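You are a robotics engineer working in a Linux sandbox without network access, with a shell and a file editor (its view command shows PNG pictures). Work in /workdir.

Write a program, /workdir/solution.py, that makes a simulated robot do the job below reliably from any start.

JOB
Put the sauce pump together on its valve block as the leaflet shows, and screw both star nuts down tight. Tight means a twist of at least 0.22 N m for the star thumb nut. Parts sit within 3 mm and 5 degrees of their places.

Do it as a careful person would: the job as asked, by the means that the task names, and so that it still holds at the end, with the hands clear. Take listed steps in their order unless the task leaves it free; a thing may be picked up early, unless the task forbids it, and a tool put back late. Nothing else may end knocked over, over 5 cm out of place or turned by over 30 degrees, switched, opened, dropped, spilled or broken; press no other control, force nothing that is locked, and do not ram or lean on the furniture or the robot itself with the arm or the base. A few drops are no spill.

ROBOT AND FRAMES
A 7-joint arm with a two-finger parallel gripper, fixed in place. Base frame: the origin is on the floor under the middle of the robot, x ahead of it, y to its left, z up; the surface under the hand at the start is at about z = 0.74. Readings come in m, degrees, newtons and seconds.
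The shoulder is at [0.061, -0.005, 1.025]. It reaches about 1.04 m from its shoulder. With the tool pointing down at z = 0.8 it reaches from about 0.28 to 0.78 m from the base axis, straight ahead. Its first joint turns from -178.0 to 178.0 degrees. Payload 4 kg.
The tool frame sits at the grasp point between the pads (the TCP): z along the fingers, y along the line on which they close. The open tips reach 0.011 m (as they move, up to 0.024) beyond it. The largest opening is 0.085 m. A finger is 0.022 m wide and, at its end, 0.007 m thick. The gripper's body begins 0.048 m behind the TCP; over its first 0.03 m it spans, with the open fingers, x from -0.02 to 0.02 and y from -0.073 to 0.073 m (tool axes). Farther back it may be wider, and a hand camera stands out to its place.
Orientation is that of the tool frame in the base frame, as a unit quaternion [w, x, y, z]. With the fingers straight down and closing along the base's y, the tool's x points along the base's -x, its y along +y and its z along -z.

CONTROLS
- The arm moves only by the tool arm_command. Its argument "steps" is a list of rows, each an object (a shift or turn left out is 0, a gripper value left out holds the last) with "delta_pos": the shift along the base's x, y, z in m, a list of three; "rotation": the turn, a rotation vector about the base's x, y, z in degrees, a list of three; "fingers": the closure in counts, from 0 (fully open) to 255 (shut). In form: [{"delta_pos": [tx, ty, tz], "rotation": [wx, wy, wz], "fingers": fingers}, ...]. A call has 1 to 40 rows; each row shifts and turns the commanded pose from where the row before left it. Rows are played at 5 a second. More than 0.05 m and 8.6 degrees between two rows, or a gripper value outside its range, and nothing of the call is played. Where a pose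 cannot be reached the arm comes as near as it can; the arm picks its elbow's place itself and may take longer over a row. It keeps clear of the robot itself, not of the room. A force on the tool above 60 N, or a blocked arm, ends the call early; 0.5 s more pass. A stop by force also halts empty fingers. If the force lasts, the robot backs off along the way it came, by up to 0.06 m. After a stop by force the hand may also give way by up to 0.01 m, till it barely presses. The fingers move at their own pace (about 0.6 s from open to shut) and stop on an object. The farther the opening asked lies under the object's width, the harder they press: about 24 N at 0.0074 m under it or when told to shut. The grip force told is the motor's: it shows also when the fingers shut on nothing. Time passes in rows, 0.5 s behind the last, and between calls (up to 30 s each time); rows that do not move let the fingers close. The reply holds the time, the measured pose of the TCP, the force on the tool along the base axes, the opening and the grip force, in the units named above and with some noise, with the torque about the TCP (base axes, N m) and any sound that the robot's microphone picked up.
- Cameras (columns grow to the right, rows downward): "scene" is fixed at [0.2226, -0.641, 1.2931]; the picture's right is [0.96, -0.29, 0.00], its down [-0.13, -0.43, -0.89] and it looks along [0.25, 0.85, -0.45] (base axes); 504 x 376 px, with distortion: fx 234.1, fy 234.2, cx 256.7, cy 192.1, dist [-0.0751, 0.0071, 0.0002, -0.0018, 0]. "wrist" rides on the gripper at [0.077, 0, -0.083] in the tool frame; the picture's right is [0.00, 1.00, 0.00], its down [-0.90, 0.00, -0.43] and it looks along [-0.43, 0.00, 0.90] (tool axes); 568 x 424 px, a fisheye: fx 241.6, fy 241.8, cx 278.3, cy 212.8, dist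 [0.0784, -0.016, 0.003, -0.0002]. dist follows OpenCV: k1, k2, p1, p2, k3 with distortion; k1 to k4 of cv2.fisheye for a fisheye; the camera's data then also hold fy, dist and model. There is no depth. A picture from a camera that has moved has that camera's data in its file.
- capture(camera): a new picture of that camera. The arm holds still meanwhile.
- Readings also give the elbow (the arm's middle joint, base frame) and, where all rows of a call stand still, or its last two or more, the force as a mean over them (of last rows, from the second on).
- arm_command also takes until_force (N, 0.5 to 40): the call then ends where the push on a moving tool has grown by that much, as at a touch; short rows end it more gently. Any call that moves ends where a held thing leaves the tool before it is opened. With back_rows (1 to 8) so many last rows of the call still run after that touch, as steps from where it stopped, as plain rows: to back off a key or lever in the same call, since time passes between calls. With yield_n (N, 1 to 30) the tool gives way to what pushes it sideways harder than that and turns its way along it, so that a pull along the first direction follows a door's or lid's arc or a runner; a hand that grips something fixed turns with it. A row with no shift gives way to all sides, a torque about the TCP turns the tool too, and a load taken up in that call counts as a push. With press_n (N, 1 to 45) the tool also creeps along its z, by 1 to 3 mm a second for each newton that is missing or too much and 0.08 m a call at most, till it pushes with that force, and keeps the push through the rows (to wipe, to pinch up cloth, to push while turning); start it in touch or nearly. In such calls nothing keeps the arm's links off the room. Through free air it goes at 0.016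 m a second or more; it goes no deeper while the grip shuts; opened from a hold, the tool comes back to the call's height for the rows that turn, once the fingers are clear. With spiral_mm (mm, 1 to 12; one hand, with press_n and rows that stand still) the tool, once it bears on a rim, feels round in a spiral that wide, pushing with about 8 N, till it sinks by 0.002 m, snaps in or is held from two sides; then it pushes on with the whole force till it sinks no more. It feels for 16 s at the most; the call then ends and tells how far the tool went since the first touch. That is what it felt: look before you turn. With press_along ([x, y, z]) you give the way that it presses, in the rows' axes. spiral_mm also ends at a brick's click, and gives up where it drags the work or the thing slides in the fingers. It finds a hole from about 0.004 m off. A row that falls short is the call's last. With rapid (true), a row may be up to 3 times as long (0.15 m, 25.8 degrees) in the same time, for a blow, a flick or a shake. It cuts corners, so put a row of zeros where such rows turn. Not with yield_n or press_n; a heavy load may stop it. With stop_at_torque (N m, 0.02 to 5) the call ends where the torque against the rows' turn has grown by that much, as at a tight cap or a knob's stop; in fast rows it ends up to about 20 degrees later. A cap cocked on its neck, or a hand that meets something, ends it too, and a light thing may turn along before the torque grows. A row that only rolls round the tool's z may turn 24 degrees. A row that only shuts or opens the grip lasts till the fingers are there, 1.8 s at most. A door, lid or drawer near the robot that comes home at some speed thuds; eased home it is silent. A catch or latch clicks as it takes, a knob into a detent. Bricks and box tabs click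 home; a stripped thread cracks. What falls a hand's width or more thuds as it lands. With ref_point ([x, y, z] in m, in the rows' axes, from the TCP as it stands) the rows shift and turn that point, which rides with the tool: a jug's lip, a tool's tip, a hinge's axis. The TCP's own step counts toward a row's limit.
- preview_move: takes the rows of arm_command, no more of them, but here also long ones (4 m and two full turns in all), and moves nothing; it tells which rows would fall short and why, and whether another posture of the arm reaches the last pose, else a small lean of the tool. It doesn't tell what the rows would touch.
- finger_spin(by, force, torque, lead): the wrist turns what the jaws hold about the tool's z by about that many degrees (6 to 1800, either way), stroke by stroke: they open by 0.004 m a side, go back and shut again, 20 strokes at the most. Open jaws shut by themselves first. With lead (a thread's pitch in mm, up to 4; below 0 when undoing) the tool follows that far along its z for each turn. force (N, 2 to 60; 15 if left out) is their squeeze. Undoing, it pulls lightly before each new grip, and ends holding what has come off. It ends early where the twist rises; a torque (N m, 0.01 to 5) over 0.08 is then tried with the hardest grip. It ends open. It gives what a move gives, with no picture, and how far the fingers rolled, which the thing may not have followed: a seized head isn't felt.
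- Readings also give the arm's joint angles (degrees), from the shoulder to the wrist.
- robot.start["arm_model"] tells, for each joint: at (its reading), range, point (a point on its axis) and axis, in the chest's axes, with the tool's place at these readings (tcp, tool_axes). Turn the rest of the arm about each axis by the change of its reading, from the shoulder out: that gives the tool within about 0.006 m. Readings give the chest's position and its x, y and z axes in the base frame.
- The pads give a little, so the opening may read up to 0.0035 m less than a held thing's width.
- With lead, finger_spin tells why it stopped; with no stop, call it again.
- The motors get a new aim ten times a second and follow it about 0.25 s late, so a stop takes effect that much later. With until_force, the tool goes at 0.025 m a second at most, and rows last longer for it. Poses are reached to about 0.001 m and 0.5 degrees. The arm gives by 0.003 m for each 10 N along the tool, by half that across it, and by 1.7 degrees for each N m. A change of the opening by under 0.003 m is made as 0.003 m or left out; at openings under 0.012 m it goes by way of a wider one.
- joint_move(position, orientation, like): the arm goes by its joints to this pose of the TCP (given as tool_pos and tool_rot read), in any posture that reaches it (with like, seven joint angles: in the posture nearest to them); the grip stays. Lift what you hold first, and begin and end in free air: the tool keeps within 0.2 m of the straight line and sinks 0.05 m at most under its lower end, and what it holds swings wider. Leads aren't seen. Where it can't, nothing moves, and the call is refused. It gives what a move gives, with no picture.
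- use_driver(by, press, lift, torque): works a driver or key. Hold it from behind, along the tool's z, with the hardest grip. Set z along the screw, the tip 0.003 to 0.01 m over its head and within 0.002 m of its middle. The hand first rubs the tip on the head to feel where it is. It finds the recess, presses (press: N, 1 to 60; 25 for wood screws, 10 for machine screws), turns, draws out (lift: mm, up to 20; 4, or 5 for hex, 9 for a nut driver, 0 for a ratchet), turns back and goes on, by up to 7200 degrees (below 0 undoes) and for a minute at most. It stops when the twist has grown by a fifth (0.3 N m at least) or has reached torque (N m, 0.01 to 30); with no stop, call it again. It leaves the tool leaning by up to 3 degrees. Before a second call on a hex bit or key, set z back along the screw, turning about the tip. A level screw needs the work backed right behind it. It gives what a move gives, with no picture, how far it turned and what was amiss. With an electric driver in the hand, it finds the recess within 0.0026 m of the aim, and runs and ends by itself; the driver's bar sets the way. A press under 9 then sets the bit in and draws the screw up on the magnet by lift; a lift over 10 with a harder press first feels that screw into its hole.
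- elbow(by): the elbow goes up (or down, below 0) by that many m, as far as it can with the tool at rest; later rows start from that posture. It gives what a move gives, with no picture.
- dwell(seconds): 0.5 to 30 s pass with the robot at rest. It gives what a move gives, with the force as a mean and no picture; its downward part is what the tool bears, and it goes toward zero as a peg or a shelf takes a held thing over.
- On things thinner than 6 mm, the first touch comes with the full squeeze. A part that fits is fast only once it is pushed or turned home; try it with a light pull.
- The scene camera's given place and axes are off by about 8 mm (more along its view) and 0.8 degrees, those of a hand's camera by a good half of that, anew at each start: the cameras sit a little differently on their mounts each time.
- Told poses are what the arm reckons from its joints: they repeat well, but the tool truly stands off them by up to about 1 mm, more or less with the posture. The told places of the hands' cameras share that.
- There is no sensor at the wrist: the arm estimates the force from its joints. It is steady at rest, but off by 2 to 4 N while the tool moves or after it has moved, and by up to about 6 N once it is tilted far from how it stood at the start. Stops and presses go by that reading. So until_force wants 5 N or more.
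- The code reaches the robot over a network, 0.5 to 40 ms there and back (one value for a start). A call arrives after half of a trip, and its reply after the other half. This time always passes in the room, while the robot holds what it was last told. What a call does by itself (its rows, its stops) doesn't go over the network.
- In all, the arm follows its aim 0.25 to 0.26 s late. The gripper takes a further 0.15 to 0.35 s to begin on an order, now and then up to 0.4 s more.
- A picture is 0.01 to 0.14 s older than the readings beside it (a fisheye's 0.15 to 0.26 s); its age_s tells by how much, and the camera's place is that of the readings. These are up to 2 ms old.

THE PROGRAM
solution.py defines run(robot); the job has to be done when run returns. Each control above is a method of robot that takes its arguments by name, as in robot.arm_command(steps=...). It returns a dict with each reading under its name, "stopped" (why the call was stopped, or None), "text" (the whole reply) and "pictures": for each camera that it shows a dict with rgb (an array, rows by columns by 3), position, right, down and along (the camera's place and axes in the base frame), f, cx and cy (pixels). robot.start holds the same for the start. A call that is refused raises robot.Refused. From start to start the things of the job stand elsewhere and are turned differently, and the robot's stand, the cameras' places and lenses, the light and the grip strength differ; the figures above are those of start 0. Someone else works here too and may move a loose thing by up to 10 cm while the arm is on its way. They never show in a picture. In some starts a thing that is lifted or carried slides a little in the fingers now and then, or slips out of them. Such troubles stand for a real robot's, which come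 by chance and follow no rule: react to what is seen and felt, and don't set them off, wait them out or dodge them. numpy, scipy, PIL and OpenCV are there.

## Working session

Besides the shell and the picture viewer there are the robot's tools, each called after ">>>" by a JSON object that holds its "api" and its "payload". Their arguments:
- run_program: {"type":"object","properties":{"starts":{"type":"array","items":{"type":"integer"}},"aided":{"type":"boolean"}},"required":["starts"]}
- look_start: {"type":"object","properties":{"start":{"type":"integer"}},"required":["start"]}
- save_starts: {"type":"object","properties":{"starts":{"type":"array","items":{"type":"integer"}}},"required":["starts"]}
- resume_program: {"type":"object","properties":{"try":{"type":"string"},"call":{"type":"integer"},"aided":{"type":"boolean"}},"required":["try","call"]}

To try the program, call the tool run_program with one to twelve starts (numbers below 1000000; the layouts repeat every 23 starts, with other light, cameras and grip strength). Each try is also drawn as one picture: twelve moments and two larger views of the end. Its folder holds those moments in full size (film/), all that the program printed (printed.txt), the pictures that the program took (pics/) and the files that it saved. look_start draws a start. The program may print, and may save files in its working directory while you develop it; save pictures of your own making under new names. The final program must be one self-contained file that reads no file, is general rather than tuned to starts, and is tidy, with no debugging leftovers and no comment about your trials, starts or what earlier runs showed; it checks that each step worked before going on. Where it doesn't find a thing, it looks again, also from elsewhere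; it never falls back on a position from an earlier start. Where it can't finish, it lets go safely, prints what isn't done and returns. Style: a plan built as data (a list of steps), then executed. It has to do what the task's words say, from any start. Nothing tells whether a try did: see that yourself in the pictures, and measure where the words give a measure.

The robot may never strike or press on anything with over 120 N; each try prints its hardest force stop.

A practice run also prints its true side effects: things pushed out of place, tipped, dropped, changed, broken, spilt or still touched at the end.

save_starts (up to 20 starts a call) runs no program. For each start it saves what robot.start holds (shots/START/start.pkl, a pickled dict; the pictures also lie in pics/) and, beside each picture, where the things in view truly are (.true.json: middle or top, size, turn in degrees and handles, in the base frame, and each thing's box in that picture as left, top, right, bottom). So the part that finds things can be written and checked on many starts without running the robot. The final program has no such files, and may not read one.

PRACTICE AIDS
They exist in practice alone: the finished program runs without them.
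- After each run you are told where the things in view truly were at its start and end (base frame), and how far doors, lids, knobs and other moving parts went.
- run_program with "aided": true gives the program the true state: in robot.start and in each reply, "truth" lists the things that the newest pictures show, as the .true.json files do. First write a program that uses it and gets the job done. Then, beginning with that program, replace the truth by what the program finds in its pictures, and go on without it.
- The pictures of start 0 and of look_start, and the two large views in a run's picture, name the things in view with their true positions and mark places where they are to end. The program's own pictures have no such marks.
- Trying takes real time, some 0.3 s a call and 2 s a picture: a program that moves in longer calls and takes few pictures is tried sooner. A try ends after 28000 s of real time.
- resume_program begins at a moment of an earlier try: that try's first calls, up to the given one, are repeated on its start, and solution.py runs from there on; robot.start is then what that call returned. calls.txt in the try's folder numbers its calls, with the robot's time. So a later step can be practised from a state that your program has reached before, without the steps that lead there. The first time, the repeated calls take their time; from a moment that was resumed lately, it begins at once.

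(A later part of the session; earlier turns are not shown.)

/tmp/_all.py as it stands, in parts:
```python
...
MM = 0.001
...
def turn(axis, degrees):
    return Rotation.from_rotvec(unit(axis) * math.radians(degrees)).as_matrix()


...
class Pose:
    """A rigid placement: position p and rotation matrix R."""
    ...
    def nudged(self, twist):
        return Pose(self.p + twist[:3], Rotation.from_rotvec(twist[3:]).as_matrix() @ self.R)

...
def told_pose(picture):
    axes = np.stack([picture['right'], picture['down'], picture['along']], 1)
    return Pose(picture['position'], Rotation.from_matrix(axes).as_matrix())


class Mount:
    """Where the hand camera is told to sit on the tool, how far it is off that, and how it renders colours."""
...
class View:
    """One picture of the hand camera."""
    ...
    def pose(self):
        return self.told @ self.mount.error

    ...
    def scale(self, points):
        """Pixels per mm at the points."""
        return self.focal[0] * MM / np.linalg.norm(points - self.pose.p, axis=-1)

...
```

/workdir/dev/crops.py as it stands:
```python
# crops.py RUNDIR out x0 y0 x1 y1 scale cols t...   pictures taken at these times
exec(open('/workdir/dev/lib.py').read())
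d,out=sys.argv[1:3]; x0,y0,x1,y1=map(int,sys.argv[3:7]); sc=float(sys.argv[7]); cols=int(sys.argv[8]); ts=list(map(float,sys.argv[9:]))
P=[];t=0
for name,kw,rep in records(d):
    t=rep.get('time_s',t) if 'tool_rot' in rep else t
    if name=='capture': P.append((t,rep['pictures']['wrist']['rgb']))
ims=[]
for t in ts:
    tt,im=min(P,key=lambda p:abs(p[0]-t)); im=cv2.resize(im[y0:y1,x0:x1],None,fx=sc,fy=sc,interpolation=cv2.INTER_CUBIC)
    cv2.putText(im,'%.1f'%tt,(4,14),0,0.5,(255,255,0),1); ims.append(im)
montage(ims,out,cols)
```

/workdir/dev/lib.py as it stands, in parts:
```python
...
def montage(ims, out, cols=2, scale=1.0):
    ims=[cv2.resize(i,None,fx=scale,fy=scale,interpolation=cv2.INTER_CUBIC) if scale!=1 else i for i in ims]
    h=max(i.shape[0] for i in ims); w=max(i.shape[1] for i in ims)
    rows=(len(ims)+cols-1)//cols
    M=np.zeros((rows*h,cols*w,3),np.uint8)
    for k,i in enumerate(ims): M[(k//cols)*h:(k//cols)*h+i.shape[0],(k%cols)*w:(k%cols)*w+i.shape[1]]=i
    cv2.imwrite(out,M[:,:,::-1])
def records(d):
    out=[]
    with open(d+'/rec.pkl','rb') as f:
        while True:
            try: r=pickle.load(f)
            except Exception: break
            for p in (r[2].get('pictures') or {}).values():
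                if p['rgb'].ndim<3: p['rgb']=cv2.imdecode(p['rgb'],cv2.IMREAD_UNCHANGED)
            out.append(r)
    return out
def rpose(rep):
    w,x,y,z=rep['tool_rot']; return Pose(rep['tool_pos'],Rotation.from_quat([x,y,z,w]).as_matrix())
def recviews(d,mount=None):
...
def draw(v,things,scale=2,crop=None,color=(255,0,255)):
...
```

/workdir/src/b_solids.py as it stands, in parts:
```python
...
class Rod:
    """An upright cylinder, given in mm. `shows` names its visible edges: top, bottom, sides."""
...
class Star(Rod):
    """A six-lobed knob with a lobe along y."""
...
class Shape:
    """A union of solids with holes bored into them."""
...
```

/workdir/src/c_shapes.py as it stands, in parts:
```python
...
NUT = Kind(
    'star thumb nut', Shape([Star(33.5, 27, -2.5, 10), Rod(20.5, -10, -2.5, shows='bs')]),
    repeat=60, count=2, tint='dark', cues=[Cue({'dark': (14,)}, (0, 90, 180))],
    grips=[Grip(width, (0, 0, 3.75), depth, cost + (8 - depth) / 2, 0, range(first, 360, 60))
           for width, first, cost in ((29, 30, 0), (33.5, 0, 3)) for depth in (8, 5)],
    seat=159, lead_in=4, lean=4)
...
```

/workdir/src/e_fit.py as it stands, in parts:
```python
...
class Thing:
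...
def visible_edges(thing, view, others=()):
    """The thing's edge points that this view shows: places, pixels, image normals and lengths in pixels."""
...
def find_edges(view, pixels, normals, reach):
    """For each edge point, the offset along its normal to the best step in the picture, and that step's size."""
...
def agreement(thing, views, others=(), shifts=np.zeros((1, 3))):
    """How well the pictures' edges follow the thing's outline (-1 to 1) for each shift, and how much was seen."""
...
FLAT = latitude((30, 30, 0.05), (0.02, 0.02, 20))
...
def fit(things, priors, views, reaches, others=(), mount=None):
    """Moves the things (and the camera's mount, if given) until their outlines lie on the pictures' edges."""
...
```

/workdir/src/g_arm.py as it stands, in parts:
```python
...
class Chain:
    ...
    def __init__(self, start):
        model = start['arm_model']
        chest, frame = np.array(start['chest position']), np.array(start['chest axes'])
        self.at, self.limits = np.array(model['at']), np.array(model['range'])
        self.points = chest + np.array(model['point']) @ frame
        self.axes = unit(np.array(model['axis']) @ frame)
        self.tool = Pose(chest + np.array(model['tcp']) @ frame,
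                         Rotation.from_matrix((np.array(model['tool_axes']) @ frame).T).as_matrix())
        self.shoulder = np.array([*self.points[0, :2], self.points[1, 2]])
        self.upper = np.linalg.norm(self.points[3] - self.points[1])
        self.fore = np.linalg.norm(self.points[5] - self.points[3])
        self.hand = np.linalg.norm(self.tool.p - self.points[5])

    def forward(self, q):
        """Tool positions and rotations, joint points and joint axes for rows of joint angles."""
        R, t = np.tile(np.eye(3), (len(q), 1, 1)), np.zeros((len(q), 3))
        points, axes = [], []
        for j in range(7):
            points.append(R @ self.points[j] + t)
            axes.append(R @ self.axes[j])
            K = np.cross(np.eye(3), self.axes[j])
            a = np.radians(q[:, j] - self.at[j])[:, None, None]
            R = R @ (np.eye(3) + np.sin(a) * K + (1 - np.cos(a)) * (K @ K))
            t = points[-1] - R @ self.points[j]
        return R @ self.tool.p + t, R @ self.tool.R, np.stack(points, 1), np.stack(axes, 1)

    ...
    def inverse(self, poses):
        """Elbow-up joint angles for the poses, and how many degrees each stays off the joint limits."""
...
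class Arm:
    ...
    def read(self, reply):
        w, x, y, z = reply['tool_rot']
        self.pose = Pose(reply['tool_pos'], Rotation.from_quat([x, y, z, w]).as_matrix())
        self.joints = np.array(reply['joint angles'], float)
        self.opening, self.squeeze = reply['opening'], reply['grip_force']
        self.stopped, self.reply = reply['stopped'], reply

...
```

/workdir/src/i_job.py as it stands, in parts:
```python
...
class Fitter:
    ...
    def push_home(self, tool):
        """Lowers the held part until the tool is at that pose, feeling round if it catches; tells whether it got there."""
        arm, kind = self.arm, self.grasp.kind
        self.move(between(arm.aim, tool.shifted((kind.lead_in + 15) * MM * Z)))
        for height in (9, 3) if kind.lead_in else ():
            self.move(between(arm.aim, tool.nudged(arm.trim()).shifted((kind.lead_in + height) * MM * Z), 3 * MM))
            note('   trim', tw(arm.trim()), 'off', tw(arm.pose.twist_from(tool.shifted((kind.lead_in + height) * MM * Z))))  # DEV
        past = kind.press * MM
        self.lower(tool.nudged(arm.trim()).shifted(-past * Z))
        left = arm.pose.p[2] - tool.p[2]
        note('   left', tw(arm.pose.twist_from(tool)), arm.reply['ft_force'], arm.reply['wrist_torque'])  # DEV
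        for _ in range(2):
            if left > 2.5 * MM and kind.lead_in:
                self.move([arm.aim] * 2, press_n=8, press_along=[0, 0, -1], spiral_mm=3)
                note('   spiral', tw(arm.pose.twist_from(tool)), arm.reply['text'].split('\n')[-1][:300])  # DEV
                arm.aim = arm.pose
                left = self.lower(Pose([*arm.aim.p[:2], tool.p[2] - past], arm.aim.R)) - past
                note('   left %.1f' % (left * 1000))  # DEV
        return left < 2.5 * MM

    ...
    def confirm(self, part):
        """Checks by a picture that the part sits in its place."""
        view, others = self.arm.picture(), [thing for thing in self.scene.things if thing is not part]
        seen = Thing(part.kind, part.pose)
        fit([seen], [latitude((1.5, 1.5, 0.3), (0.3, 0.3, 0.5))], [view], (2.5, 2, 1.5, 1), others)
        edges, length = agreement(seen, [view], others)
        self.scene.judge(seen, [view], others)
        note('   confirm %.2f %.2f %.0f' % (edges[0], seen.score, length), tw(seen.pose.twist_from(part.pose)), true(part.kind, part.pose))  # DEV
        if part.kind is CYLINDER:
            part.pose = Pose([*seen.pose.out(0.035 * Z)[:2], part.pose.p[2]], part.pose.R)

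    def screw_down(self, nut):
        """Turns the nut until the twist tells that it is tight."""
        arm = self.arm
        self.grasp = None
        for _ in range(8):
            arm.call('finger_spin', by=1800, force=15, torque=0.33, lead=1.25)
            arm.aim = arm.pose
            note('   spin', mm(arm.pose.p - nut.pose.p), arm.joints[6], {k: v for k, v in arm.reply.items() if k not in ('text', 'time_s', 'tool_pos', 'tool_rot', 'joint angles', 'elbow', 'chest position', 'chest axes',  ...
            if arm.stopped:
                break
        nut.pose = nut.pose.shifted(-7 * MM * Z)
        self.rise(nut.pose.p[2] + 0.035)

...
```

```bash
cd /workdir && grep -n 'closed\|ring left' runs/012_start2[45]/log.txt | grep -v ' 2[0-9]\.[0-9] off' | cut -c1-90 | head -20; cut -c1-200 runs/012_start25/log.txt | awk '/grasp pump/{f=1} f' | grep -v 'watch.*True\| grasp ' | head -100
```

```text
runs/012_start24/log.txt:8:  81.6    closed 21.6 34.0 off 0.1 0.2 -0.1/-0.1 0.2 -0.1 |
runs/012_start24/log.txt:19: 105.7    closed 21.6 33.6 off 0.5 0.3 -0.1/0.0 -0.1 0.1 |
runs/012_start24/log.txt:30: 127.4    closed 21.6 33.4 off 0.4 -0.3 0.2/-0.1 0.1 -0.0 |
runs/012_start24/log.txt:41: 148.7    closed 34.0 0.6 off 0.2 0.5 -0.9/-0.1 0.1 0.4 |
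runs/012_start24/log.txt:45:fit the seal ring -58 mm from the middle of the block: the sea
runs/012_start24/log.txt:51: 184.8    closed 32.0 1.3 off 0.5 -0.8 -0.2/-0.2 0.3 0.1 |
runs/012_start24/log.txt:62: 205.8    closed 34.5 0.3 off 0.7 -0.8 -0.7/0.1 -0.1 -0.1 |
runs/012_start24/log.txt:66:fit the seal ring 0 mm from the middle of the block: the seal 
runs/012_start24/log.txt:73: 299.6    closed 34.7 1.1 off -0.3 0.1 -0.5/0.0 -0.1 0.1 |
runs/012_start24/log.txt:77:fit the seal ring 0 mm from the middle of the block: the seal 
runs/012_start24/log.txt:83: 332.9    closed 34.5 0.9 off 0.5 -0.2 -0.7/-0.0 0.1 -0.1 |
runs/012_start24/log.txt:87:fit the seal ring 0 mm from the middle of the block: the seal 
runs/012_start24/log.txt:94: 419.5    closed 34.5 0.4 off 0.1 0.5 -0.8/-0.1 0.1 0.4 |
runs/012_start24/log.txt:105: 440.1    closed 34.7 0.2 off -0.4 -0.5 0.0/0.2 -0.2 0.2 |
runs/012_start24/log.txt:109:fit the seal ring 58 mm from the middle of the block: the sea
runs/012_start24/log.txt:115: 472.5    closed 34.7 0.5 off 0.3 -0.2 -0.9/-0.0 0.1 -0.1 |
runs/012_start24/log.txt:119:fit the seal ring 58 mm from the middle of the block: the sea
runs/012_start24/log.txt:125: 506.2    closed 34.0 0.8 off 0.1 0.2 -0.4/0.2 -0.2 0.2 |
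runs/012_start24/log.txt:136: 526.8    closed 39.1 33.8 off -0.1 0.4 -0.8/-0.1 0.0 -0.3 |
runs/012_start24/log.txt:150: 549.2    closed 39.6 34.1 off -0.3 -0.3 0.2/0.4 0.1 -0.3 |
 293.9    closed 39.1 41.5 off 0.2 0.4 0.4/-0.2 -0.2 -0.2 |
 295.6    hold 0.77 -0.7 0.4 0.2/-0.0 -0.0 0.0 | 0.77 -0.8 0.4 0.3/-0.0 0.0 0.0 | TRUE -0.5 0.8 -0.1 tilt 1 (0)
 295.6 seat pump cylinder cost 0.0 drop 0.0
 298.6    hold 0.61 -0.0 0.0 0.2/0.1 0.2 -0.0 | 0.61 -0.0 0.0 0.3/0.1 0.3 -0.0 | TRUE 0.7 0.8 -0.5 tilt 1 (0)
 298.6    block 0.1 0.4 0.1/-0.1 0.2 -0.0 | 0.89 1258
 300.7    trim -0.8 0.2 -1.0/-0.0 -0.1 -0.2 | off 0.2 -0.0 1.0/0.1 0.0 -0.1 |
 301.8    trim -0.3 0.6 -0.6/-0.1 -0.2 -0.1 | off -0.5 -0.4 -0.4/0.1 0.0 -0.1 |
 303.0    left 0.2 -0.0 -0.7/-0.0 0.1 -0.1 | [-1.4, 0.6, 4.7] [-0.17, -0.06, -0.07]
 305.6    confirm 0.61 0.61 442 0.4 1.2 -0.4/0.2 0.3 -0.0 | TRUE 1.0 1.2 0.0 tilt 0 (0)
fit the pump cylinder 0 mm from the middle of the block: the pump cylinder is no longer where it was
 327.8 round [693.2 255.7 841.9] cylinder 0.76 tilt 0 piston 0.84 tilt 0 cylinder 0.80 tilt 0
 338.0    closed 39.7 40.9 off 0.1 0.4 1.3/-0.1 -0.1 0.1 |
 339.8    hold 0.76 -0.5 0.3 0.5/0.4 -0.2 0.0 | 0.77 -0.8 0.3 1.0/0.4 -0.1 0.0 | TRUE -0.6 1.1 -0.0 tilt 0 (0)
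 339.8 seat pump cylinder cost 0.0 drop 0.0
 343.2    hold 0.56 -0.2 0.1 0.3/0.2 -0.0 0.0 | 0.65 3.5 0.5 -1.3/-0.1 3.6 0.0 | TRUE 0.5 0.6 -0.9 tilt 0 (0)
 343.2 seat pump cylinder cost 0.0 drop 0.0
 345.1    hold 0.54 -0.4 0.3 -0.0/-0.3 -0.5 0.0 | 0.54 -0.3 0.2 -0.3/-0.3 -0.8 0.0 | TRUE -2.6 -0.3 0.9 tilt 4 (0)
 345.1    block 0.3 0.2 -0.0/-0.1 0.1 -0.0 | 0.87 1104
 347.3    trim -0.1 -0.9 -1.4/0.4 0.3 -0.3 | off 0.1 0.4 -0.2/-0.3 0.1 0.2 |
 348.2    trim -0.3 -0.9 -2.1/0.1 0.0 -0.0 | off 0.2 0.0 0.7/0.2 0.3 -0.3 |
 349.6    stop lag 2.1 stopped in row 4: the force on the tool changed by as much as was asked; the commanded pose now lies on the row's line, as far along as the tool got [0.1, 1.1, 1.0]
 349.6    left 0.6 0.4 6.1/0.2 0.3 -0.3 | [0.1, 1.1, 1.0] [-0.1, 0.05, -0.13]
 355.9    stop lag 0.0  [0.2, 0.9, 7.8]
 355.9    spiral 3.1 -7.1 6.5/-0.1 -0.5 -0.3 | chest axes: [[1.0, 0.0, 0.0001], [0.0, 1.0, 0.0], [-0.0001, 0.0, 1.0]]
 357.0    stop lag 2.4 stopped in row 3: the force on the tool changed by as much as was asked; the commanded pose now lies on the row's line, as far along as the tool got [-1.4, 1.6, 1.6]
 357.0    left 6.5
 374.1    spiral 4.8 -7.8 6.4/0.5 -0.1 -1.2 | chest axes: [[1.0, 0.0, 0.0002], [0.0, 1.0, 0.0], [-0.0002, 0.0, 1.0]]
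 375.2    stop lag 1.5 stopped in row 3: the force on the tool changed by as much as was asked; the commanded pose now lies on the row's line, as far along as the tool got [-0.2, 0.7, 0.4]
 375.2    left 6.5
 376.0 seat pump cylinder cost 0.0 drop 0.0
 377.7    hold 0.54 -0.4 -0.1 -0.1/-0.1 0.4 0.0 | 0.55 0.2 -0.0 -0.4/-0.2 1.1 0.0 | TRUE -2.5 -0.8 1.2 tilt 2 (1)
 377.7    block 0.1 0.1 0.1/-0.0 0.1 -0.0 | 0.88 1127
 379.7    trim 0.4 0.8 0.6/0.2 -0.4 -0.5 | off 0.3 -0.3 -0.1/-0.1 0.3 -0.1 |
 380.6    trim 0.4 0.2 -0.3/0.2 -0.1 -0.5 | off 0.0 0.6 0.9/0.0 -0.3 0.0 |
 381.9    stop lag 2.0 stopped in row 4: the force on the tool changed by as much as was asked; the commanded pose now lies on the row's line, as far along as the tool got [-0.3, -1.1, 1.3]
 381.9    left 0.6 -0.1 6.2/-0.2 -0.4 -0.0 | [-0.3, -1.1, 1.3] [0.07, -0.13, 0.0]
 399.1    stop lag 0.0  [2.1, -2.3, 8.8]
 399.1    spiral -1.7 2.6 0.6/0.7 -0.3 2.4 | chest axes: [[1.0, 0.0, 0.0001], [0.0, 1.0, 0.0001], [-0.0001, -0.0001, 1.0]]
 400.3    stop lag 1.3 stopped in row 1: the force on the tool changed by as much as was asked; the commanded pose now lies on the row's line, as far along as the tool got [0.8, 1.2, 3.4]
 400.3    left 0.6
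 403.0    confirm 0.62 0.62 445 -0.8 0.9 -0.3/0.3 -0.1 -0.0 | TRUE 0.0 0.2 0.1 tilt 0 (0)
 412.6    closed 39.7 41.1 off 0.6 -0.2 -0.5/-0.0 0.3 0.2 |
 414.4    hold 0.75 -0.7 0.4 0.6/0.1 -0.4 0.0 | 0.76 -0.9 0.4 1.0/0.1 -0.3 0.0 | TRUE -0.5 0.1 0.3 tilt 0 (0)
 414.4 seat pump cylinder cost 0.2 drop 0.0
 417.1    hold 0.58 -0.1 -0.0 0.1/0.1 -0.1 0.0 | 0.58 -0.1 -0.0 0.2/0.1 -0.1 0.0 | TRUE -0.0 0.8 -0.2 tilt 1 (0)
 417.1    block -0.2 0.2 0.6/-0.1 0.1 -0.1 | 0.85 619
 419.1    trim -1.4 0.5 -0.1/0.1 -0.5 0.8 | off 0.9 0.0 0.8/0.0 -0.0 -0.4 |
 420.2    trim -0.6 0.8 0.4/-0.2 -0.1 0.7 | off -0.8 -0.3 -0.5/0.2 -0.4 0.1 |
 421.4    left 0.4 0.1 -1.1/-0.4 0.1 0.0 | [-0.4, -1.5, 4.0] [-0.02, -0.12, -0.05]
 423.9    confirm 0.60 0.60 440 -0.4 1.2 -0.2/0.2 0.2 -0.0 | TRUE 1.1 1.2 0.1 tilt 0 (0)
 433.4    closed 9.9 26.1 off -1.0 0.3 -0.6/-0.2 -0.1 -0.2 |
 435.2    hold 0.83 -0.3 0.2 0.1/0.1 0.7 -0.0 | 0.83 -0.9 0.2 1.2/0.1 1.2 -0.0 | TRUE 0.6 0.7 0.4 tilt 0 (0)
 435.2 seat piston cost 0.0 drop 0.0
 438.0    hold 0.83 -0.0 0.1 0.0/0.1 0.2 -0.0 | 0.84 -0.9 0.1 1.6/0.1 0.7 -0.0 | TRUE 1.1 0.3 0.5 tilt 0 (0)
 438.0    block -0.3 -0.0 -0.2/-0.0 0.1 0.0 | 0.79 949
 438.0    mate [ 0.6  1.1 -9.5] -0.2 0.1 -0.0/0.0 -0.0 0.0 |
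 440.3    trim -0.6 -0.2 0.4/-0.2 -0.3 0.9 | off -0.3 0.1 -0.6/0.2 -0.2 -0.2 |
 441.2    trim -0.8 -0.1 -0.2/0.1 -0.0 0.5 | off 0.2 -0.1 0.6/-0.3 -0.3 0.3 |
 446.1    stop lag 2.5 stopped in row 20: the force on the tool changed by as much as was asked; the commanded pose now lies on the row's line, as far along as the tool got [1.3, -1.7, 2.5]
 446.1    left 0.3 -0.2 -0.0/0.1 0.0 -0.2 | [1.3, -1.7, 2.5] [0.23, 0.12, -0.16]
 448.6    confirm 0.72 0.00 130 0.4 0.9 -0.0/0.2 0.2 -0.0 | TRUE 0.9 2.2 0.5 tilt 0 (0)
 457.8    closed 9.9 29.3 off -0.9 -0.2 -0.2/0.1 0.2 0.3 |
 459.6    hold 0.84 -0.3 0.5 0.1/-0.1 0.4 0.0 | 0.85 0.1 0.5 1.0/-0.2 -1.2 -0.0 | TRUE 0.4 0.9 0.0 tilt 1 (0)
 459.6 seat piston cost 0.0 drop 0.0
 462.7    hold 0.84 0.1 -0.1 -0.0/0.1 0.1 -0.0 | 0.83 0.2 -0.1 -0.3/0.1 0.1 -0.0 | TRUE 0.8 0.9 -0.5 tilt 1 (0)
 462.7    block -0.2 0.4 0.3/-0.0 0.1 -0.0 | 0.78 777
 462.7    mate [-0.8  0.8 -9.5] -0.1 0.2 -0.0/0.0 -0.0 -0.0 |
 464.7    trim -0.7 0.7 0.6/0.2 0.1 0.5 | off -1.1 0.0 0.0/-0.1 -0.0 0.1 |
 465.8    trim -0.7 -0.0 0.4/0.3 0.1 0.4 | off 0.0 0.7 0.2/-0.1 -0.0 0.1 |
 470.2    left 0.9 0.1 -0.4/0.2 0.1 -0.0 | [-1.5, -0.4, 6.7] [-0.12, -0.19, -0.02]
 472.4    confirm 0.69 0.00 125 0.2 0.6 -0.0/0.2 -0.1 0.0 | TRUE 0.0 2.2 0.6 tilt 0 (0)
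 481.3    closed 9.6 30.4 off 0.5 0.1 0.0/0.2 -0.1 -0.3 |
 483.0    hold 0.87 -0.5 -0.4 0.0/0.3 0.3 -0.0 | 0.87 -0.9 -0.4 0.8/0.3 0.5 -0.0 | TRUE 0.1 -0.3 0.3 tilt 0 (0)
 483.0 seat piston cost 0.0 drop 0.0
 485.8    hold 0.83 -0.0 0.2 -0.0/0.4 0.1 -0.0 | 0.83 0.0 0.2 -0.2/0.4 0.1 -0.0 | TRUE 0.2 0.7 -0.3 tilt 1 (0)
 485.8    block -0.2 0.4 0.7/-0.0 0.0 -0.0 | 0.78 625
 485.8    mate [-0.3  1.2 -9.5] -0.1 -0.0 -0.0/0.0 0.0 -0.0 |
 487.8    trim -1.1 -0.5 0.8/-0.1 0.1 0.6 | off -0.2 0.2 -0.3/0.2 -0.3 -0.0 |
 488.7    trim -1.0 -0.3 -0.2/0.4 0.0 0.6 | off -0.0 -0.1 1.0/-0.5 0.1 -0.0 |
 493.2    left 0.4 -0.1 -0.5/0.3 0.3 -0.0 | [-0.1, -0.5, 4.5] [-0.01, -0.15, -0.1]
 495.7    confirm 0.60 0.00 120 0.9 0.4 -0.0/0.2 0.0 -0.0 | TRUE 1.1 1.2 0.6 tilt 0 (0)
 506.9    closed 46.8 41.4 off -0.7 0.1 -0.1/0.0 -0.2 -0.5 |
 508.6    hold 0.91 0.6 0.3 -0.0/0.5 0.2 -0.2 | 0.91 0.6 0.3 -0.0/0.5 0.2 -0.1 | TRUE 0.1 1.0 -0.7 tilt 10 (6)
 508.6 seat yoke bar cost 0.3 drop 0.0
 512.6    hold 0.92 0.0 -0.1 0.1/0.6 0.1 -0.1 | 0.92 0.0 -0.1 0.1/0.6 0.1 -0.1 | TRUE -0.1 0.4 -0.6 tilt 4 (0)
 512.6    block 0.1 0.0 0.3/-0.0 0.0 0.0 | 0.80 439
 515.1    trim -1.0 -0.6 -0.6/0.2 0.1 0.7 | off -0.4 0.3 0.0/0.0 -0.3 0.2 |
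 516.2    trim -1.0 -0.9 -0.4/-0.3 -0.3 0.6 | off 0.0 0.3 -0.2/0.4 0.4 0.1 |
 518.4    left -0.1 0.5 -0.4/-0.2 -0.4 0.0 | [1.3, 0.0, 3.4] [0.05, 0.13, -0.09]
 521.3    confirm 0.87 0.87 936 -0.1 0.4 -0.7/-0.3 -0.0 -0.2 | TRUE 1.0 0.2 0.1 tilt 0 (0)
 530.3    closed 33.5 41.9 off 0.5 0.1 -0.4/-0.3 0.0 -0.4 |
 532.1    hold 0.43 -0.6 -0.0 0.3/-0.4 0.7 0.3 | 0.56 -2.1 0.3 3.2/-0.0 3.1 -0.8 | TRUE 1.1 0.8 -0.1 tilt 2 (0)
 532.1 seat star thumb nut cost 0.0 drop 0.0
 535.1    hold 0.57 0.0 -0.0 0.1/-0.1 0.1 -0.1 | 0.58 -0.2 -0.0 0.5/-0.1 0.2 -0.1 | TRUE 2.9 0.3 -3.9 tilt 3 (0)
 535.1    block -0.2 0.4 0.2/-0.0 0.1 0.0 | 0.68 101
 537.2    trim -0.5 -1.1 0.4/-0.4 0.0 0.8 | off -0.7 0.4 -0.4/0.2 0.0 0.1 |
 538.1    trim -1.1 -0.9 -0.4/0.1 -0.2 0.6 | off 0.6 -0.2 0.8/-0.5 0.2 0.1 |
 539.3    left -0.1 -1.3 -0.8/0.1 -0.2 0.0 | [0.3, -2.2, 5.9] [-0.02, 0.08, -0.05]
 606.7    spin [ 0.4  1.3 14.7] -169.4 {'stopped': None, 'ft_force': [-0.8, -0.6, 1.8], 'mean force': [-0.65, -0.87, 1.7], 'wrist_torque': [0.15, -0.15, -0.11], 'opening': 0.0499, 'grip_force': 0.0, '
 667.5    spin [ 0.8  1.  13. ] -169.7 {'stopped': None, 'ft_force': [-0.6, 1.4, 0.5], 'mean force': [-0.61, 1.61, 0.73], 'wrist_torque': [-0.15, -0.14, -0.07], 'opening': 0.044, 'grip_force': 0.1, 'f
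```

```bash
cd /workdir && cut -c1-150 runs/012_start25/log.txt | awk '/grasp star/{f=1} f' | grep -v 'block \|trim' | head -70; python3 - <<'EOF'
exec(open('/workdir/dev/lib.py').read())
seen=set()
for d in ('runs/012_start25','runs/012_start24'):
  for name,kw,rep in records(d):
    if name=='finger_spin' or kw.get('spiral_mm'):
        extra={k:v for k,v in rep.items() if k not in ('text','time_s','tool_pos','tool_rot','joint angles','elbow','chest position','chest axes','pictures','truth','ft_force','mean force','wrist_torque','opening','grip_force')}
        import re
        key=re.sub(r'[-\d.]+','#',str(extra))
        if key not in seen: seen.add(key); print(d[-2:],rep['time_s'],name,extra, '\nTEXT', [l for l in rep['text'].split('\n') if ':' not in l[:18]])
EOF
```

```text
 521.3 grasp star thumb nut [432.9  16.1 750. ] tilt 0 cost 1.5 slant 0 grip 0 open 47
 524.1    watch star thumb nut True 0.74 (0.71) 0.3 0.0 0.0/-0.0 0.0 -0.1 | TRUE 0.7 0.9 -0.0 tilt 0 (0)
 524.1 grasp star thumb nut [433.3  16.1 750. ] tilt 0 cost 1.4 slant 0 grip 0 open 47
 525.8    watch star thumb nut True 0.69 (0.71) 0.3 -0.1 -0.0/0.0 0.0 -0.1 | TRUE 0.4 1.0 -0.0 tilt 0 (0)
 530.3    closed 33.5 41.9 off 0.5 0.1 -0.4/-0.3 0.0 -0.4 |
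 532.1    hold 0.43 -0.6 -0.0 0.3/-0.4 0.7 0.3 | 0.56 -2.1 0.3 3.2/-0.0 3.1 -0.8 | TRUE 1.1 0.8 -0.1 tilt 2 (0)
 532.1 seat star thumb nut cost 0.0 drop 0.0
 535.1    hold 0.57 0.0 -0.0 0.1/-0.1 0.1 -0.1 | 0.58 -0.2 -0.0 0.5/-0.1 0.2 -0.1 | TRUE 2.9 0.3 -3.9 tilt 3 (0)
 539.3    left -0.1 -1.3 -0.8/0.1 -0.2 0.0 | [0.3, -2.2, 5.9] [-0.02, 0.08, -0.05]
 606.7    spin [ 0.4  1.3 14.7] -169.4 {'stopped': None, 'ft_force': [-0.8, -0.6, 1.8], 'mean force': [-0.65, -0.87, 1.7], 'wrist_torque': [0.15, -0.1
 667.5    spin [ 0.8  1.  13. ] -169.7 {'stopped': None, 'ft_force': [-0.6, 1.4, 0.5], 'mean force': [-0.61, 1.61, 0.73], 'wrist_torque': [-0.15, -0.1
 727.5    spin [ 1.3  0.3 11.4] -169.4 {'stopped': None, 'ft_force': [0.1, -0.1, 0.0], 'mean force': [-0.16, -0.01, 0.35], 'wrist_torque': [0.09, 0.0,
 789.0    spin [ 0.8  1.4 11. ] -121.7 {'stopped': 'the twist at the wrist rose to the torque asked for', 'ft_force': [-1.0, 0.1, 0.4], 'mean force': 
 790.3    confirm 0.42 0.42 246 -0.8 -1.0 0.1/0.0 -0.1 -0.1 | TRUE 0.9 0.2 -2.0 tilt 0 (0)
 790.3 grasp star thumb nut [ 844.6 -168.7  750. ] tilt 0 cost 14.6 slant 24 grip 0 open 47
 793.4    watch star thumb nut True 0.70 (0.68) 0.4 0.0 0.0/-0.0 0.0 0.1 | TRUE 1.0 -0.4 -0.0 tilt 0 (0)
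 793.4 grasp star thumb nut [ 845.  -168.6  750. ] tilt 0 cost 14.6 slant 24 grip 0 open 47
 795.5    watch star thumb nut True 0.64 (0.68) -0.1 0.1 -0.0/-0.0 0.0 -0.2 | TRUE 1.1 -0.4 0.0 tilt 0 (0)
 799.9    closed 33.5 41.4 off -0.5 -0.3 -0.9/0.0 -0.0 -0.1 |
 801.6    hold 0.58 -0.7 -0.2 0.5/0.2 0.9 -0.2 | 0.57 -3.5 0.3 4.2/-0.0 0.7 -0.3 | TRUE 0.1 -1.1 -0.1 tilt 0 (0)
 801.6 aside star thumb nut [ 568. -372.  750.] tilt 0
 805.4    hold 0.60 -0.4 0.3 0.4/0.2 0.6 0.1 | 0.65 -2.4 0.4 3.2/-0.0 0.3 -0.4 | TRUE 0.9 -0.8 0.1 tilt 1 (0)
 808.2    stop lag 2.0 stopped in row 5: the force on the tool changed by as much as was asked; the commanded pose now lies on the row's line, as far 
 808.2    down 0.3 -0.5 0.1/0.0 -0.0 0.0 |
 810.7 grasp star thumb nut [ 568. -372.  750.] tilt 0 cost 0.2 slant 0 grip 0 open 47
 813.7    watch star thumb nut True 0.73 (0.68) -2.0 0.2 -0.0/-0.0 -0.0 0.8 | TRUE 1.0 -1.2 0.0 tilt 0 (0)
 813.7 grasp star thumb nut [ 566.  -371.8  750. ] tilt 0 cost 0.0 slant 0 grip 0 open 47
 815.2    watch star thumb nut True 0.69 (0.68) 0.0 -0.0 -0.0/-0.0 -0.0 0.1 | TRUE 1.0 -1.2 0.0 tilt 0 (0)
 819.7    closed 33.5 41.4 off -0.3 0.3 -1.1/0.4 0.1 0.1 |
 821.4    hold 0.63 -1.0 0.2 0.6/0.1 1.0 1.6 | 0.73 -2.7 0.4 3.7/0.1 3.1 0.9 | TRUE 1.1 -0.4 0.1 tilt 1 (0)
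 821.4 seat star thumb nut cost 0.0 drop 0.0
 826.6    hold 0.63 -0.1 0.1 0.1/0.0 0.1 -0.4 | 0.63 -0.1 0.2 0.1/0.0 0.5 -0.1 | TRUE 4.0 -0.7 -3.9 tilt 3 (0)
 830.8    stop lag 2.8 stopped in row 3: the force on the tool changed by as much as was asked; the commanded pose now lies on the row's line, as far 
 830.8    left -0.2 -0.0 7.6/0.2 -0.1 -0.2 | [0.0, -0.5, 2.7] [0.17, -0.09, 0.06]
 848.0    spiral 0.3 -2.8 6.8/0.2 -0.3 -0.7 | chest axes: [[1.0, 0.0, 0.0001], [0.0, 1.0, 0.0001], [-0.0001, -0.0001, 1.0]]
 849.1    stop lag 1.6 stopped in row 3: the force on the tool changed by as much as was asked; the commanded pose now lies on the row's line, as far 
 849.1    left 7.0
 866.2    spiral 3.2 -0.7 6.8/0.5 -0.9 -0.2 | chest axes: [[1.0, 0.0, 0.0002], [0.0, 1.0, 0.0], [-0.0002, 0.0, 1.0]]
 867.4    stop lag 1.1 stopped in row 3: the force on the tool changed by as much as was asked; the commanded pose now lies on the row's line, as far 
 867.4    left 7.1
 868.2 seat star thumb nut cost 0.0 drop 0.0
 869.6    hold 0.67 -0.0 -0.0 -0.0/0.1 0.0 0.6 | 0.67 0.2 -0.0 -0.3/0.0 0.6 0.6 | TRUE 4.3 -1.3 -3.9 tilt 3 (0)
 873.5    stop lag 2.9 stopped in row 3: the force on the tool changed by as much as was asked; the commanded pose now lies on the row's line, as far 
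 873.5    left 0.1 -0.1 7.6/-0.3 -0.0 0.1 | [0.3, -1.2, 0.9] [0.19, 0.12, 0.01]
 890.6    spiral -0.3 4.0 7.4/0.2 -0.6 1.2 | chest axes: [[1.0, 0.0, 0.0002], [0.0, 1.0, 0.0001], [-0.0002, -0.0001, 1.0]]
 891.8    stop lag 2.1 stopped in row 3: the force on the tool changed by as much as was asked; the commanded pose now lies on the row's line, as far 
 891.8    left 7.8
 908.9    spiral 3.2 5.0 7.3/0.1 -0.3 1.2 | chest axes: [[1.0, 0.0, 0.0002], [0.0, 1.0, 0.0], [-0.0002, 0.0, 1.0]]
 910.0    stop lag 3.0 stopped in row 3: the force on the tool changed by as much as was asked; the commanded pose now lies on the row's line, as far 
 910.0    left 7.5
 910.8 seat star thumb nut cost 0.0 drop 0.0
 912.1    hold 0.65 -0.2 -0.0 -0.0/0.0 0.0 -0.3 | 0.65 0.1 -0.0 -0.4/0.0 0.5 -0.2 | TRUE 3.6 -0.5 -4.0 tilt 3 (1)
 916.1    stop lag 3.8 stopped in row 3: the force on the tool changed by as much as was asked; the commanded pose now lies on the row's line, as far 
 916.1    left 0.1 0.3 7.4/0.5 -0.4 -0.3 | [-0.5, -0.7, 2.1] [0.08, -0.18, -0.08]
 933.3    spiral 2.3 2.9 6.8/0.7 -0.3 0.6 | chest axes: [[1.0, 0.0, 0.0002], [0.0, 1.0, 0.0], [-0.0002, 0.0, 1.0]]
 934.4    stop lag 2.5 stopped in row 3: the force on the tool changed by as much as was asked; the commanded pose now lies on the row's line, as far 
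 934.4    left 7.0
 951.5    spiral 5.6 2.9 6.9/0.6 -0.6 1.0 | chest axes: [[1.0, 0.0, 0.0001], [0.0, 1.0, 0.0], [-0.0001, 0.0, 1.0]]
 952.7    stop lag 2.8 stopped in row 3: the force on the tool changed by as much as was asked; the commanded pose now lies on the row's line, as far 
 952.7    left 7.2
 953.4 seat star thumb nut cost 0.0 drop 0.0
 954.8    hold 0.67 -0.1 0.0 -0.1/0.1 -0.1 -0.5 | 0.66 0.2 0.0 -0.6/0.1 0.3 -0.6 | TRUE 4.0 -0.9 -4.2 tilt 3 (1)
 959.0    stop lag 4.0 stopped in row 3: the force on the tool changed by as much as was asked; the commanded pose now lies on the row's line, as far 
 959.0    left 0.5 0.2 7.1/0.6 -0.2 -0.4 | [-0.2, -1.0, 2.2] [0.25, -0.12, -0.17]
 976.1    spiral -0.8 2.6 6.9/0.1 0.2 0.7 | chest axes: [[1.0, 0.0, 0.0002], [0.0, 1.0, 0.0001], [-0.0002, -0.0001, 1.0]]
 977.3    stop lag 2.9 stopped in row 3: the force on the tool changed by as much as was asked; the commanded pose now lies on the row's line, as far 
 977.3    left 7.4
 994.2    spiral 2.5 5.3 7.0/0.6 -0.4 -0.9 | chest axes: [[1.0, 0.0, 0.0002], [0.0, 1.0, 0.0], [-0.0002, 0.0, 1.0]]
 995.4    stop lag 2.2 stopped in row 3: the force on the tool changed by as much as was asked; the commanded pose now lies on the row's line, as far 
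 995.4    left 7.3
25 355.9 arm_command {'stopped': None, "joints allow a turn about the tool's z of": [310.0, -120.0], 'the tool went since the first touch': [0.0026, -0.0074, 0.0005]} 
TEXT ["joints allow a turn about the tool's z of: [310.0, -120.0]", 'the tool went since the first touch: [0.0026, -0.0074, 0.0005]']
25 606.7 finger_spin {'stopped': None, 'fingers rolled': 1000.0, 'strokes': 6} 
TEXT []
25 789.0 finger_spin {'stopped': 'the twist at the wrist rose to the torque asked for', 'fingers rolled': 388.0, 'strokes': 6} 
TEXT []
```

```bash
cd /workdir && python3 - <<'EOF'
exec(open('/workdir/dev/lib.py').read())
for d in ('runs/012_start25','runs/012_start24',glob.glob('runs/006*')[0]):
  print(d)
  for name,kw,rep in records(d):
    T=[(t['name'][:4],t['centre'][2],t['yaw'],t['tilt'],t['foot_top_z']) for t in rep.get('truth') or [] if t['name'] in('star thumb nut','yoke bar') and t['centre'][2]>0.85]
    if name=='finger_spin': print(rep['time_s'],kw,rep['fingers rolled'],rep['strokes'],rep['stopped'],rep['tool_pos'],rep['joint angles'][6],rep['opening'],T); n=0
    if name=='capture' and T and 'n' in dir():
        n+=1
        if n<2: print('   cap',T)
print(rep.keys()); print(records(d)[0][2]['arm_model']['range'])
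EOF
python3 dev/crops.py runs/012_start25 view/a.png 180 170 380 370 2 3 532.1 535.1 790.3 801.6 821.4 826.6; grep -c . runs/012_start24/log.txt; grep '^fit' runs/012_start24/log.txt | sort | uniq -c | cut -c1-160
```

```text
runs/012_start25
606.7 {'by': 1800, 'force': 15, 'torque': 0.33, 'lead': 1.25} 1000.0 6 None [0.5945, 0.0131, 0.9137] -169.4 0.0499 [('yoke', 0.875, 90.0, 0, [0.868, 0.882]), ('star', 0.896, -131.0, 0, [0.886, 0.906])]
667.5 {'by': 1800, 'force': 15, 'torque': 0.33, 'lead': 1.25} 720.0 5 None [0.5949, 0.0128, 0.912] -169.7 0.044 [('yoke', 0.875, 90.0, 0, [0.868, 0.882]), ('star', 0.894, -131.0, 0, [0.884, 0.904])]
727.5 {'by': 1800, 'force': 15, 'torque': 0.33, 'lead': 1.25} 720.0 5 None [0.5954, 0.0121, 0.9104] -169.4 0.0443 [('yoke', 0.877, 90.0, 2, [0.866, 0.888]), ('star', 0.891, -132.0, 0, [0.881, 0.901])]
789.0 {'by': 1800, 'force': 15, 'torque': 0.33, 'lead': 1.25} 388.0 6 the twist at the wrist rose to the torque asked for [0.5949, 0.0132, 0.91] -121.7 0.0443 [('yoke', 0.882, 90.0, 6, [0.863, 0.902]), ('star', 0.89, 164.0, 0, [0.88, 0.9])]
   cap [('yoke', 0.882, 90.0, 6, [0.863, 0.902]), ('star', 0.89, 164.0, 0, [0.88, 0.9])]
runs/012_start24
820.2 {'by': 1800, 'force': 15, 'torque': 0.33, 'lead': 1.25} 1030.0 6 None [0.5894, 0.2533, 0.9124] -156.4 0.0499 [('yoke', 0.875, -45.0, 0, [0.868, 0.882]), ('star', 0.896, 68.0, 0, [0.886, 0.906])]
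881.0 {'by': 1800, 'force': 15, 'torque': 0.33, 'lead': 1.25} 730.0 5 None [0.589, 0.2522, 0.9092] -164.6 0.0497 [('yoke', 0.875, -45.0, 0, [0.868, 0.882]), ('star', 0.893, 65.0, 0, [0.883, 0.903])]
940.9 {'by': 1800, 'force': 15, 'torque': 0.33, 'lead': 1.25} 720.0 5 None [0.5891, 0.2519, 0.9077] -164.0 0.0492 [('yoke', 0.879, -45.0, 3, [0.866, 0.892]), ('star', 0.891, 84.0, 0, [0.881, 0.901])]
998.9 {'by': 1800, 'force': 15, 'torque': 0.33, 'lead': 1.25} 346.0 6 the twist at the wrist rose to the torque asked for [0.5894, 0.2521, 0.9054] -72.5 0.0439 [('yoke', 0.884, -45.0, 6, [0.863, 0.904]), ('star', 0.89, 68.0, 0, [0.88, 0.9])]
   cap [('yoke', 0.884, -45.0, 6, [0.863, 0.904]), ('star', 0.89, 68.0, 0, [0.88, 0.9])]
runs/006_start0
963
      1 fit the seal ring -58 mm from the middle of the block: the seal ring left the fingers
      3 fit the seal ring 0 mm from the middle of the block: the seal ring left the fingers
      2 fit the seal ring 58 mm from the middle of the block: the seal ring left the fingers
      6 fit the star thumb nut 108 mm from the middle of the block: the star thumb nut would not go into its placeTraceback (most recent call last):
  File "<stdin>", line 4, in <module>
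  File "<string>", line 16, in records
FileNotFoundError: [Errno 2] No such file or directory: 'runs/006_start0/rec.pkl'
```

View /workdir/view/a.png

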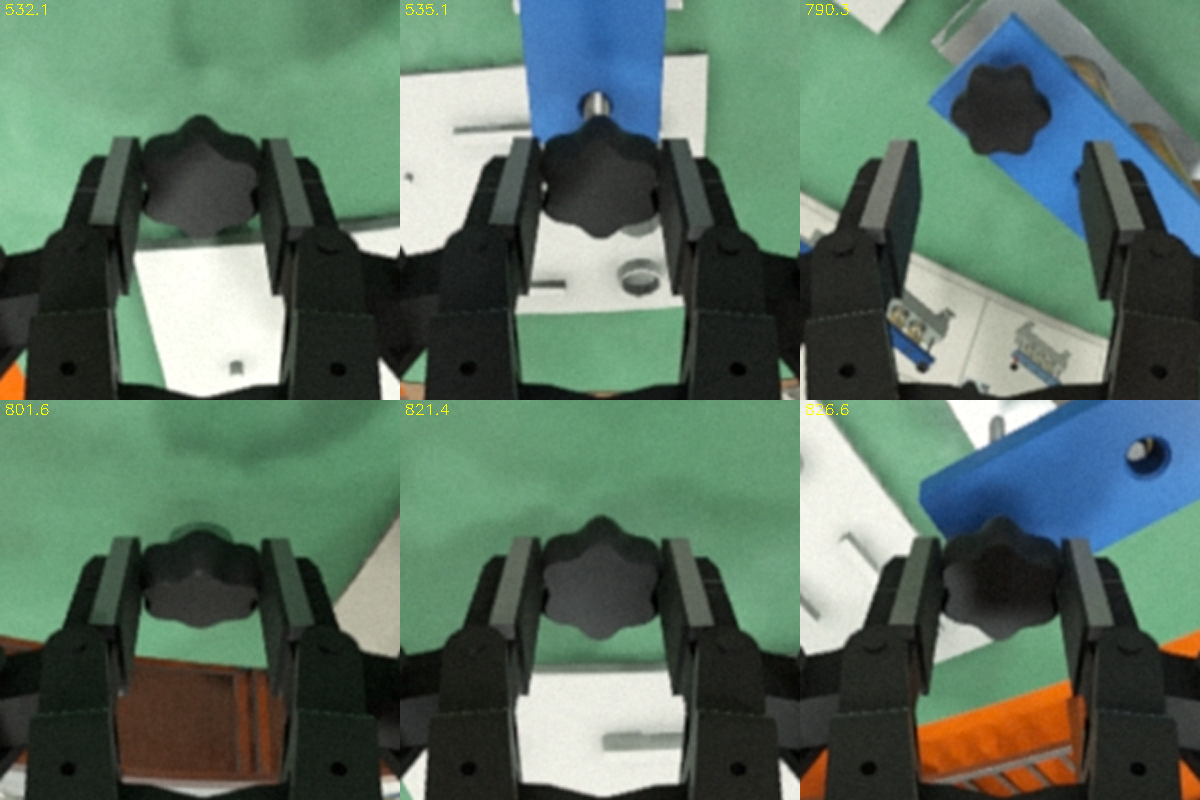

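```bash
cd /workdir
grep -h 'watch' runs/012_start2[3456]/log.txt | awk '{s=$0; gsub(/^ *[0-9.]+ +watch /,"",s); split(s,a,/ (True|False) /); split(a[2],b," "); k=a[1] ($0~/True/?" T":" F"); v[k]=v[k] " " b[1]} END{for(k in v) print k, v[k]}' | cut -c1-330; grep -B2 'no longer' runs/012_start25/log.txt | cut -c1-170
cat > dev/vw.py <<'EOF'
import re
def run_views(d):
    """time-stamped views of a run, with its calibrated mount"""
    V=[];mount=None
    for name,kw,rep in records(d):
        mount=mount or Mount(rpose(rep).inverse()@told_pose(rep['pictures']['wrist']))
        if 'tool_rot' in rep: last=rep
        if name=='capture':
            v=View(rep['pictures']['wrist'],mount,rpose(last),last['opening']); v.t=last['time_s']; v.truth=rep.get('truth'); v.opening=last['opening']; V.append(v)
    l=[l for l in open(d+'/log.txt') if ' after ' in l][0]; n=[float(x) for x in re.findall(r'-?\d+\.?\d*',l)]
    mount.error=Pose().nudged(np.r_[np.array(n[1:4])*MM,np.radians(n[4:7])])
    for v in V: v.block=Pose(np.array(n[7:10])*MM,turn(Z,n[10]))
    return V
def at(V,t): return min(V,key=lambda v:abs(v.t-t))
EOF
cat dev/vw.py >> dev/lib.py; rm dev/vw.py
cat > /tmp/t.py <<'EOF'
exec(open('/workdir/dev/lib.py').read())
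import dataclasses
V=run_views('runs/012_start25')
print([t for t in at(V,525.8).truth if 'nut' in t['name']][0])
cases=[([524.1,525.8],[433.6,16,750]),([813.7,815.2],[566,-371.8,750]),([793.4,795.5],[845,-168.6,750])]
for D,W,b,t in [(33.5,27,-2.5,10),(33,27,-2.5,10),(32.5,27,-2.5,10),(32,27,-2.5,10),(33,26,-2.5,10),(33,28,-2.5,10),(33,27,-1,10),(33,27,0,10),(33,27,-4,10),(33,27,-2.5,9),(33,27,-1.5,9),(33,27,-1,8)]:
    k=dataclasses.replace(NUT,shape=Shape([Star(D,W,b,t),Rod(20.5,-10,b,shows='bs')])); row=[]
    for ts,p in cases:
        vs=[at(V,x) for x in ts]; best=None
        for yaw in range(0,60,10):
            th=Thing(k,Pose(np.array(p)*MM,turn(Z,yaw))); fit([th],[FLAT],vs,(2,1.5,1,1)); th.score=agreement(th,vs)[0][0]
            if not best or th.score>best.score: best=th
        res=[]
        for v in vs:
            pts,px,n,l=visible_edges(best,v); o,s=find_edges(v,px,n,2); res+=list((o/v.scale(pts))[s>4])
        row.append('%.2f %.2f'%(best.score,np.mean(np.abs(res))))
    print(D,W,b,t,row)
    if D==33 and W==27 and b==-2.5 and t==10: im=draw(vs[1],[best],5,(best.pose.p,(45,45)))
vs=at(V,815.2); k=NUT; th=Thing(k,Pose([.566,-.3718,.75])); 
best=max([(fit([th],[FLAT],[vs],(2,1.5,1,1)),agreement(th,[vs])[0][0],th)[1:] for th in [Thing(k,Pose([.566,-.3718,.75],turn(Z,y))) for y in range(0,60,10)]],key=lambda a:a[0])[1]
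montage([im,draw(vs,[best],5,(best.pose.p,(45,45)))],'view/a.png')
EOF
python3 /tmp/t.py
```

```text
piston T  0.79 0.84 0.82 0.83 0.70 0.78 0.82 0.86 0.83 0.85 0.81 0.88
star thumb nut T  0.74 0.70 0.78 0.63 0.53 0.46 0.54 0.48 0.42 0.42 0.33 0.38 0.72 0.62 0.69 0.60 0.75 0.70 0.73 0.68 0.74 0.69 0.75 0.68 0.73 0.69 0.73 0.69 0.74 0.69 0.74 0.68 0.74 0.67 0.74 0.68 0.75 0.69 0.74 0.67 0.72 0.69 0.76 0.69 0.73 0.70 0.73 0.69 0.74 0.70 0.74 0.68 0.74 0.70 0.72 0.69 0.73 0.69 0.74 0.67 0.73 0.67 0.
yoke bar T  0.94 0.96 0.92 0.94
valve ball T  0.87 0.87 0.79 0.79 0.84 0.86 0.86 0.89 0.86 0.89 0.83 0.87 0.86 0.85 0.86 0.88 0.76 0.82 0.87 0.88 0.87 0.88 0.87 0.89
pump cylinder T  0.86 0.83 0.80 0.80 0.71 0.69 0.87 0.81 0.87 -0.00 0.84 0.81 0.83 0.77
seal ring T  0.92 0.90 0.90 0.90 0.88 0.90 0.90 0.90 0.89 0.89 0.89 0.90 0.82 0.62 0.87 0.77 0.90 0.91 0.92 0.92 0.92 0.92 0.89 0.92 0.89 0.92 0.89 0.91 0.89 0.91 0.89 0.92 0.88 0.92 0.90 0.90 0.91 0.91 0.90 0.91 0.90 0.92 0.91 0.92 0.91 0.91 0.92 0.92 0.91 0.92 0.90 0.90 0.91 0.92 0.90 0.92 0.91 0.92
 308.3 grasp pump cylinder [692.8 255.6 774.9] tilt 0 cost 0.1 slant 0 grip 0 open 58
 310.1    watch pump cylinder True -0.00 (0.75) 3.3 -3.0 0.1/0.0 0.0 0.0 | TRUE -38.1 40.5 -0.0 tilt 0 (0)
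fit the pump cylinder 0 mm from the middle of the block: the pump cylinder is no longer where it was
{'name': 'star thumb nut', 'centre': [0.434, 0.017, 0.75], 'size': [0.034, 0.029, 0.02], 'yaw': 119.0, 'tilt': 0, 'foot_top_z': [0.74, 0.76]}
33.5 27 -2.5 10 ['0.72 0.58', '0.71 0.63', '0.67 0.64']
33 27 -2.5 10 ['0.73 0.59', '0.72 0.63', '0.68 0.66']
32.5 27 -2.5 10 ['0.73 0.58', '0.72 0.58', '0.69 0.64']
32 27 -2.5 10 ['0.72 0.56', '0.72 0.59', '0.70 0.65']
33 26 -2.5 10 ['0.70 0.54', '0.70 0.56', '0.64 0.60']
33 28 -2.5 10 ['0.75 0.61', '0.74 0.60', '0.72 0.63']
33 27 -1 10 ['0.75 0.53', '0.73 0.57', '0.69 0.58']
33 27 0 10 ['0.75 0.50', '0.74 0.56', '0.64 0.68']
33 27 -4 10 ['0.71 0.64', '0.72 0.66', '0.66 0.67']
33 27 -2.5 9 ['0.73 0.56', '0.72 0.56', '0.70 0.55']
33 27 -1.5 9 ['0.74 0.55', '0.73 0.58', '0.69 0.62']
33 27 -1 8 ['0.74 0.57', '0.72 0.62', '0.62 0.67']
```

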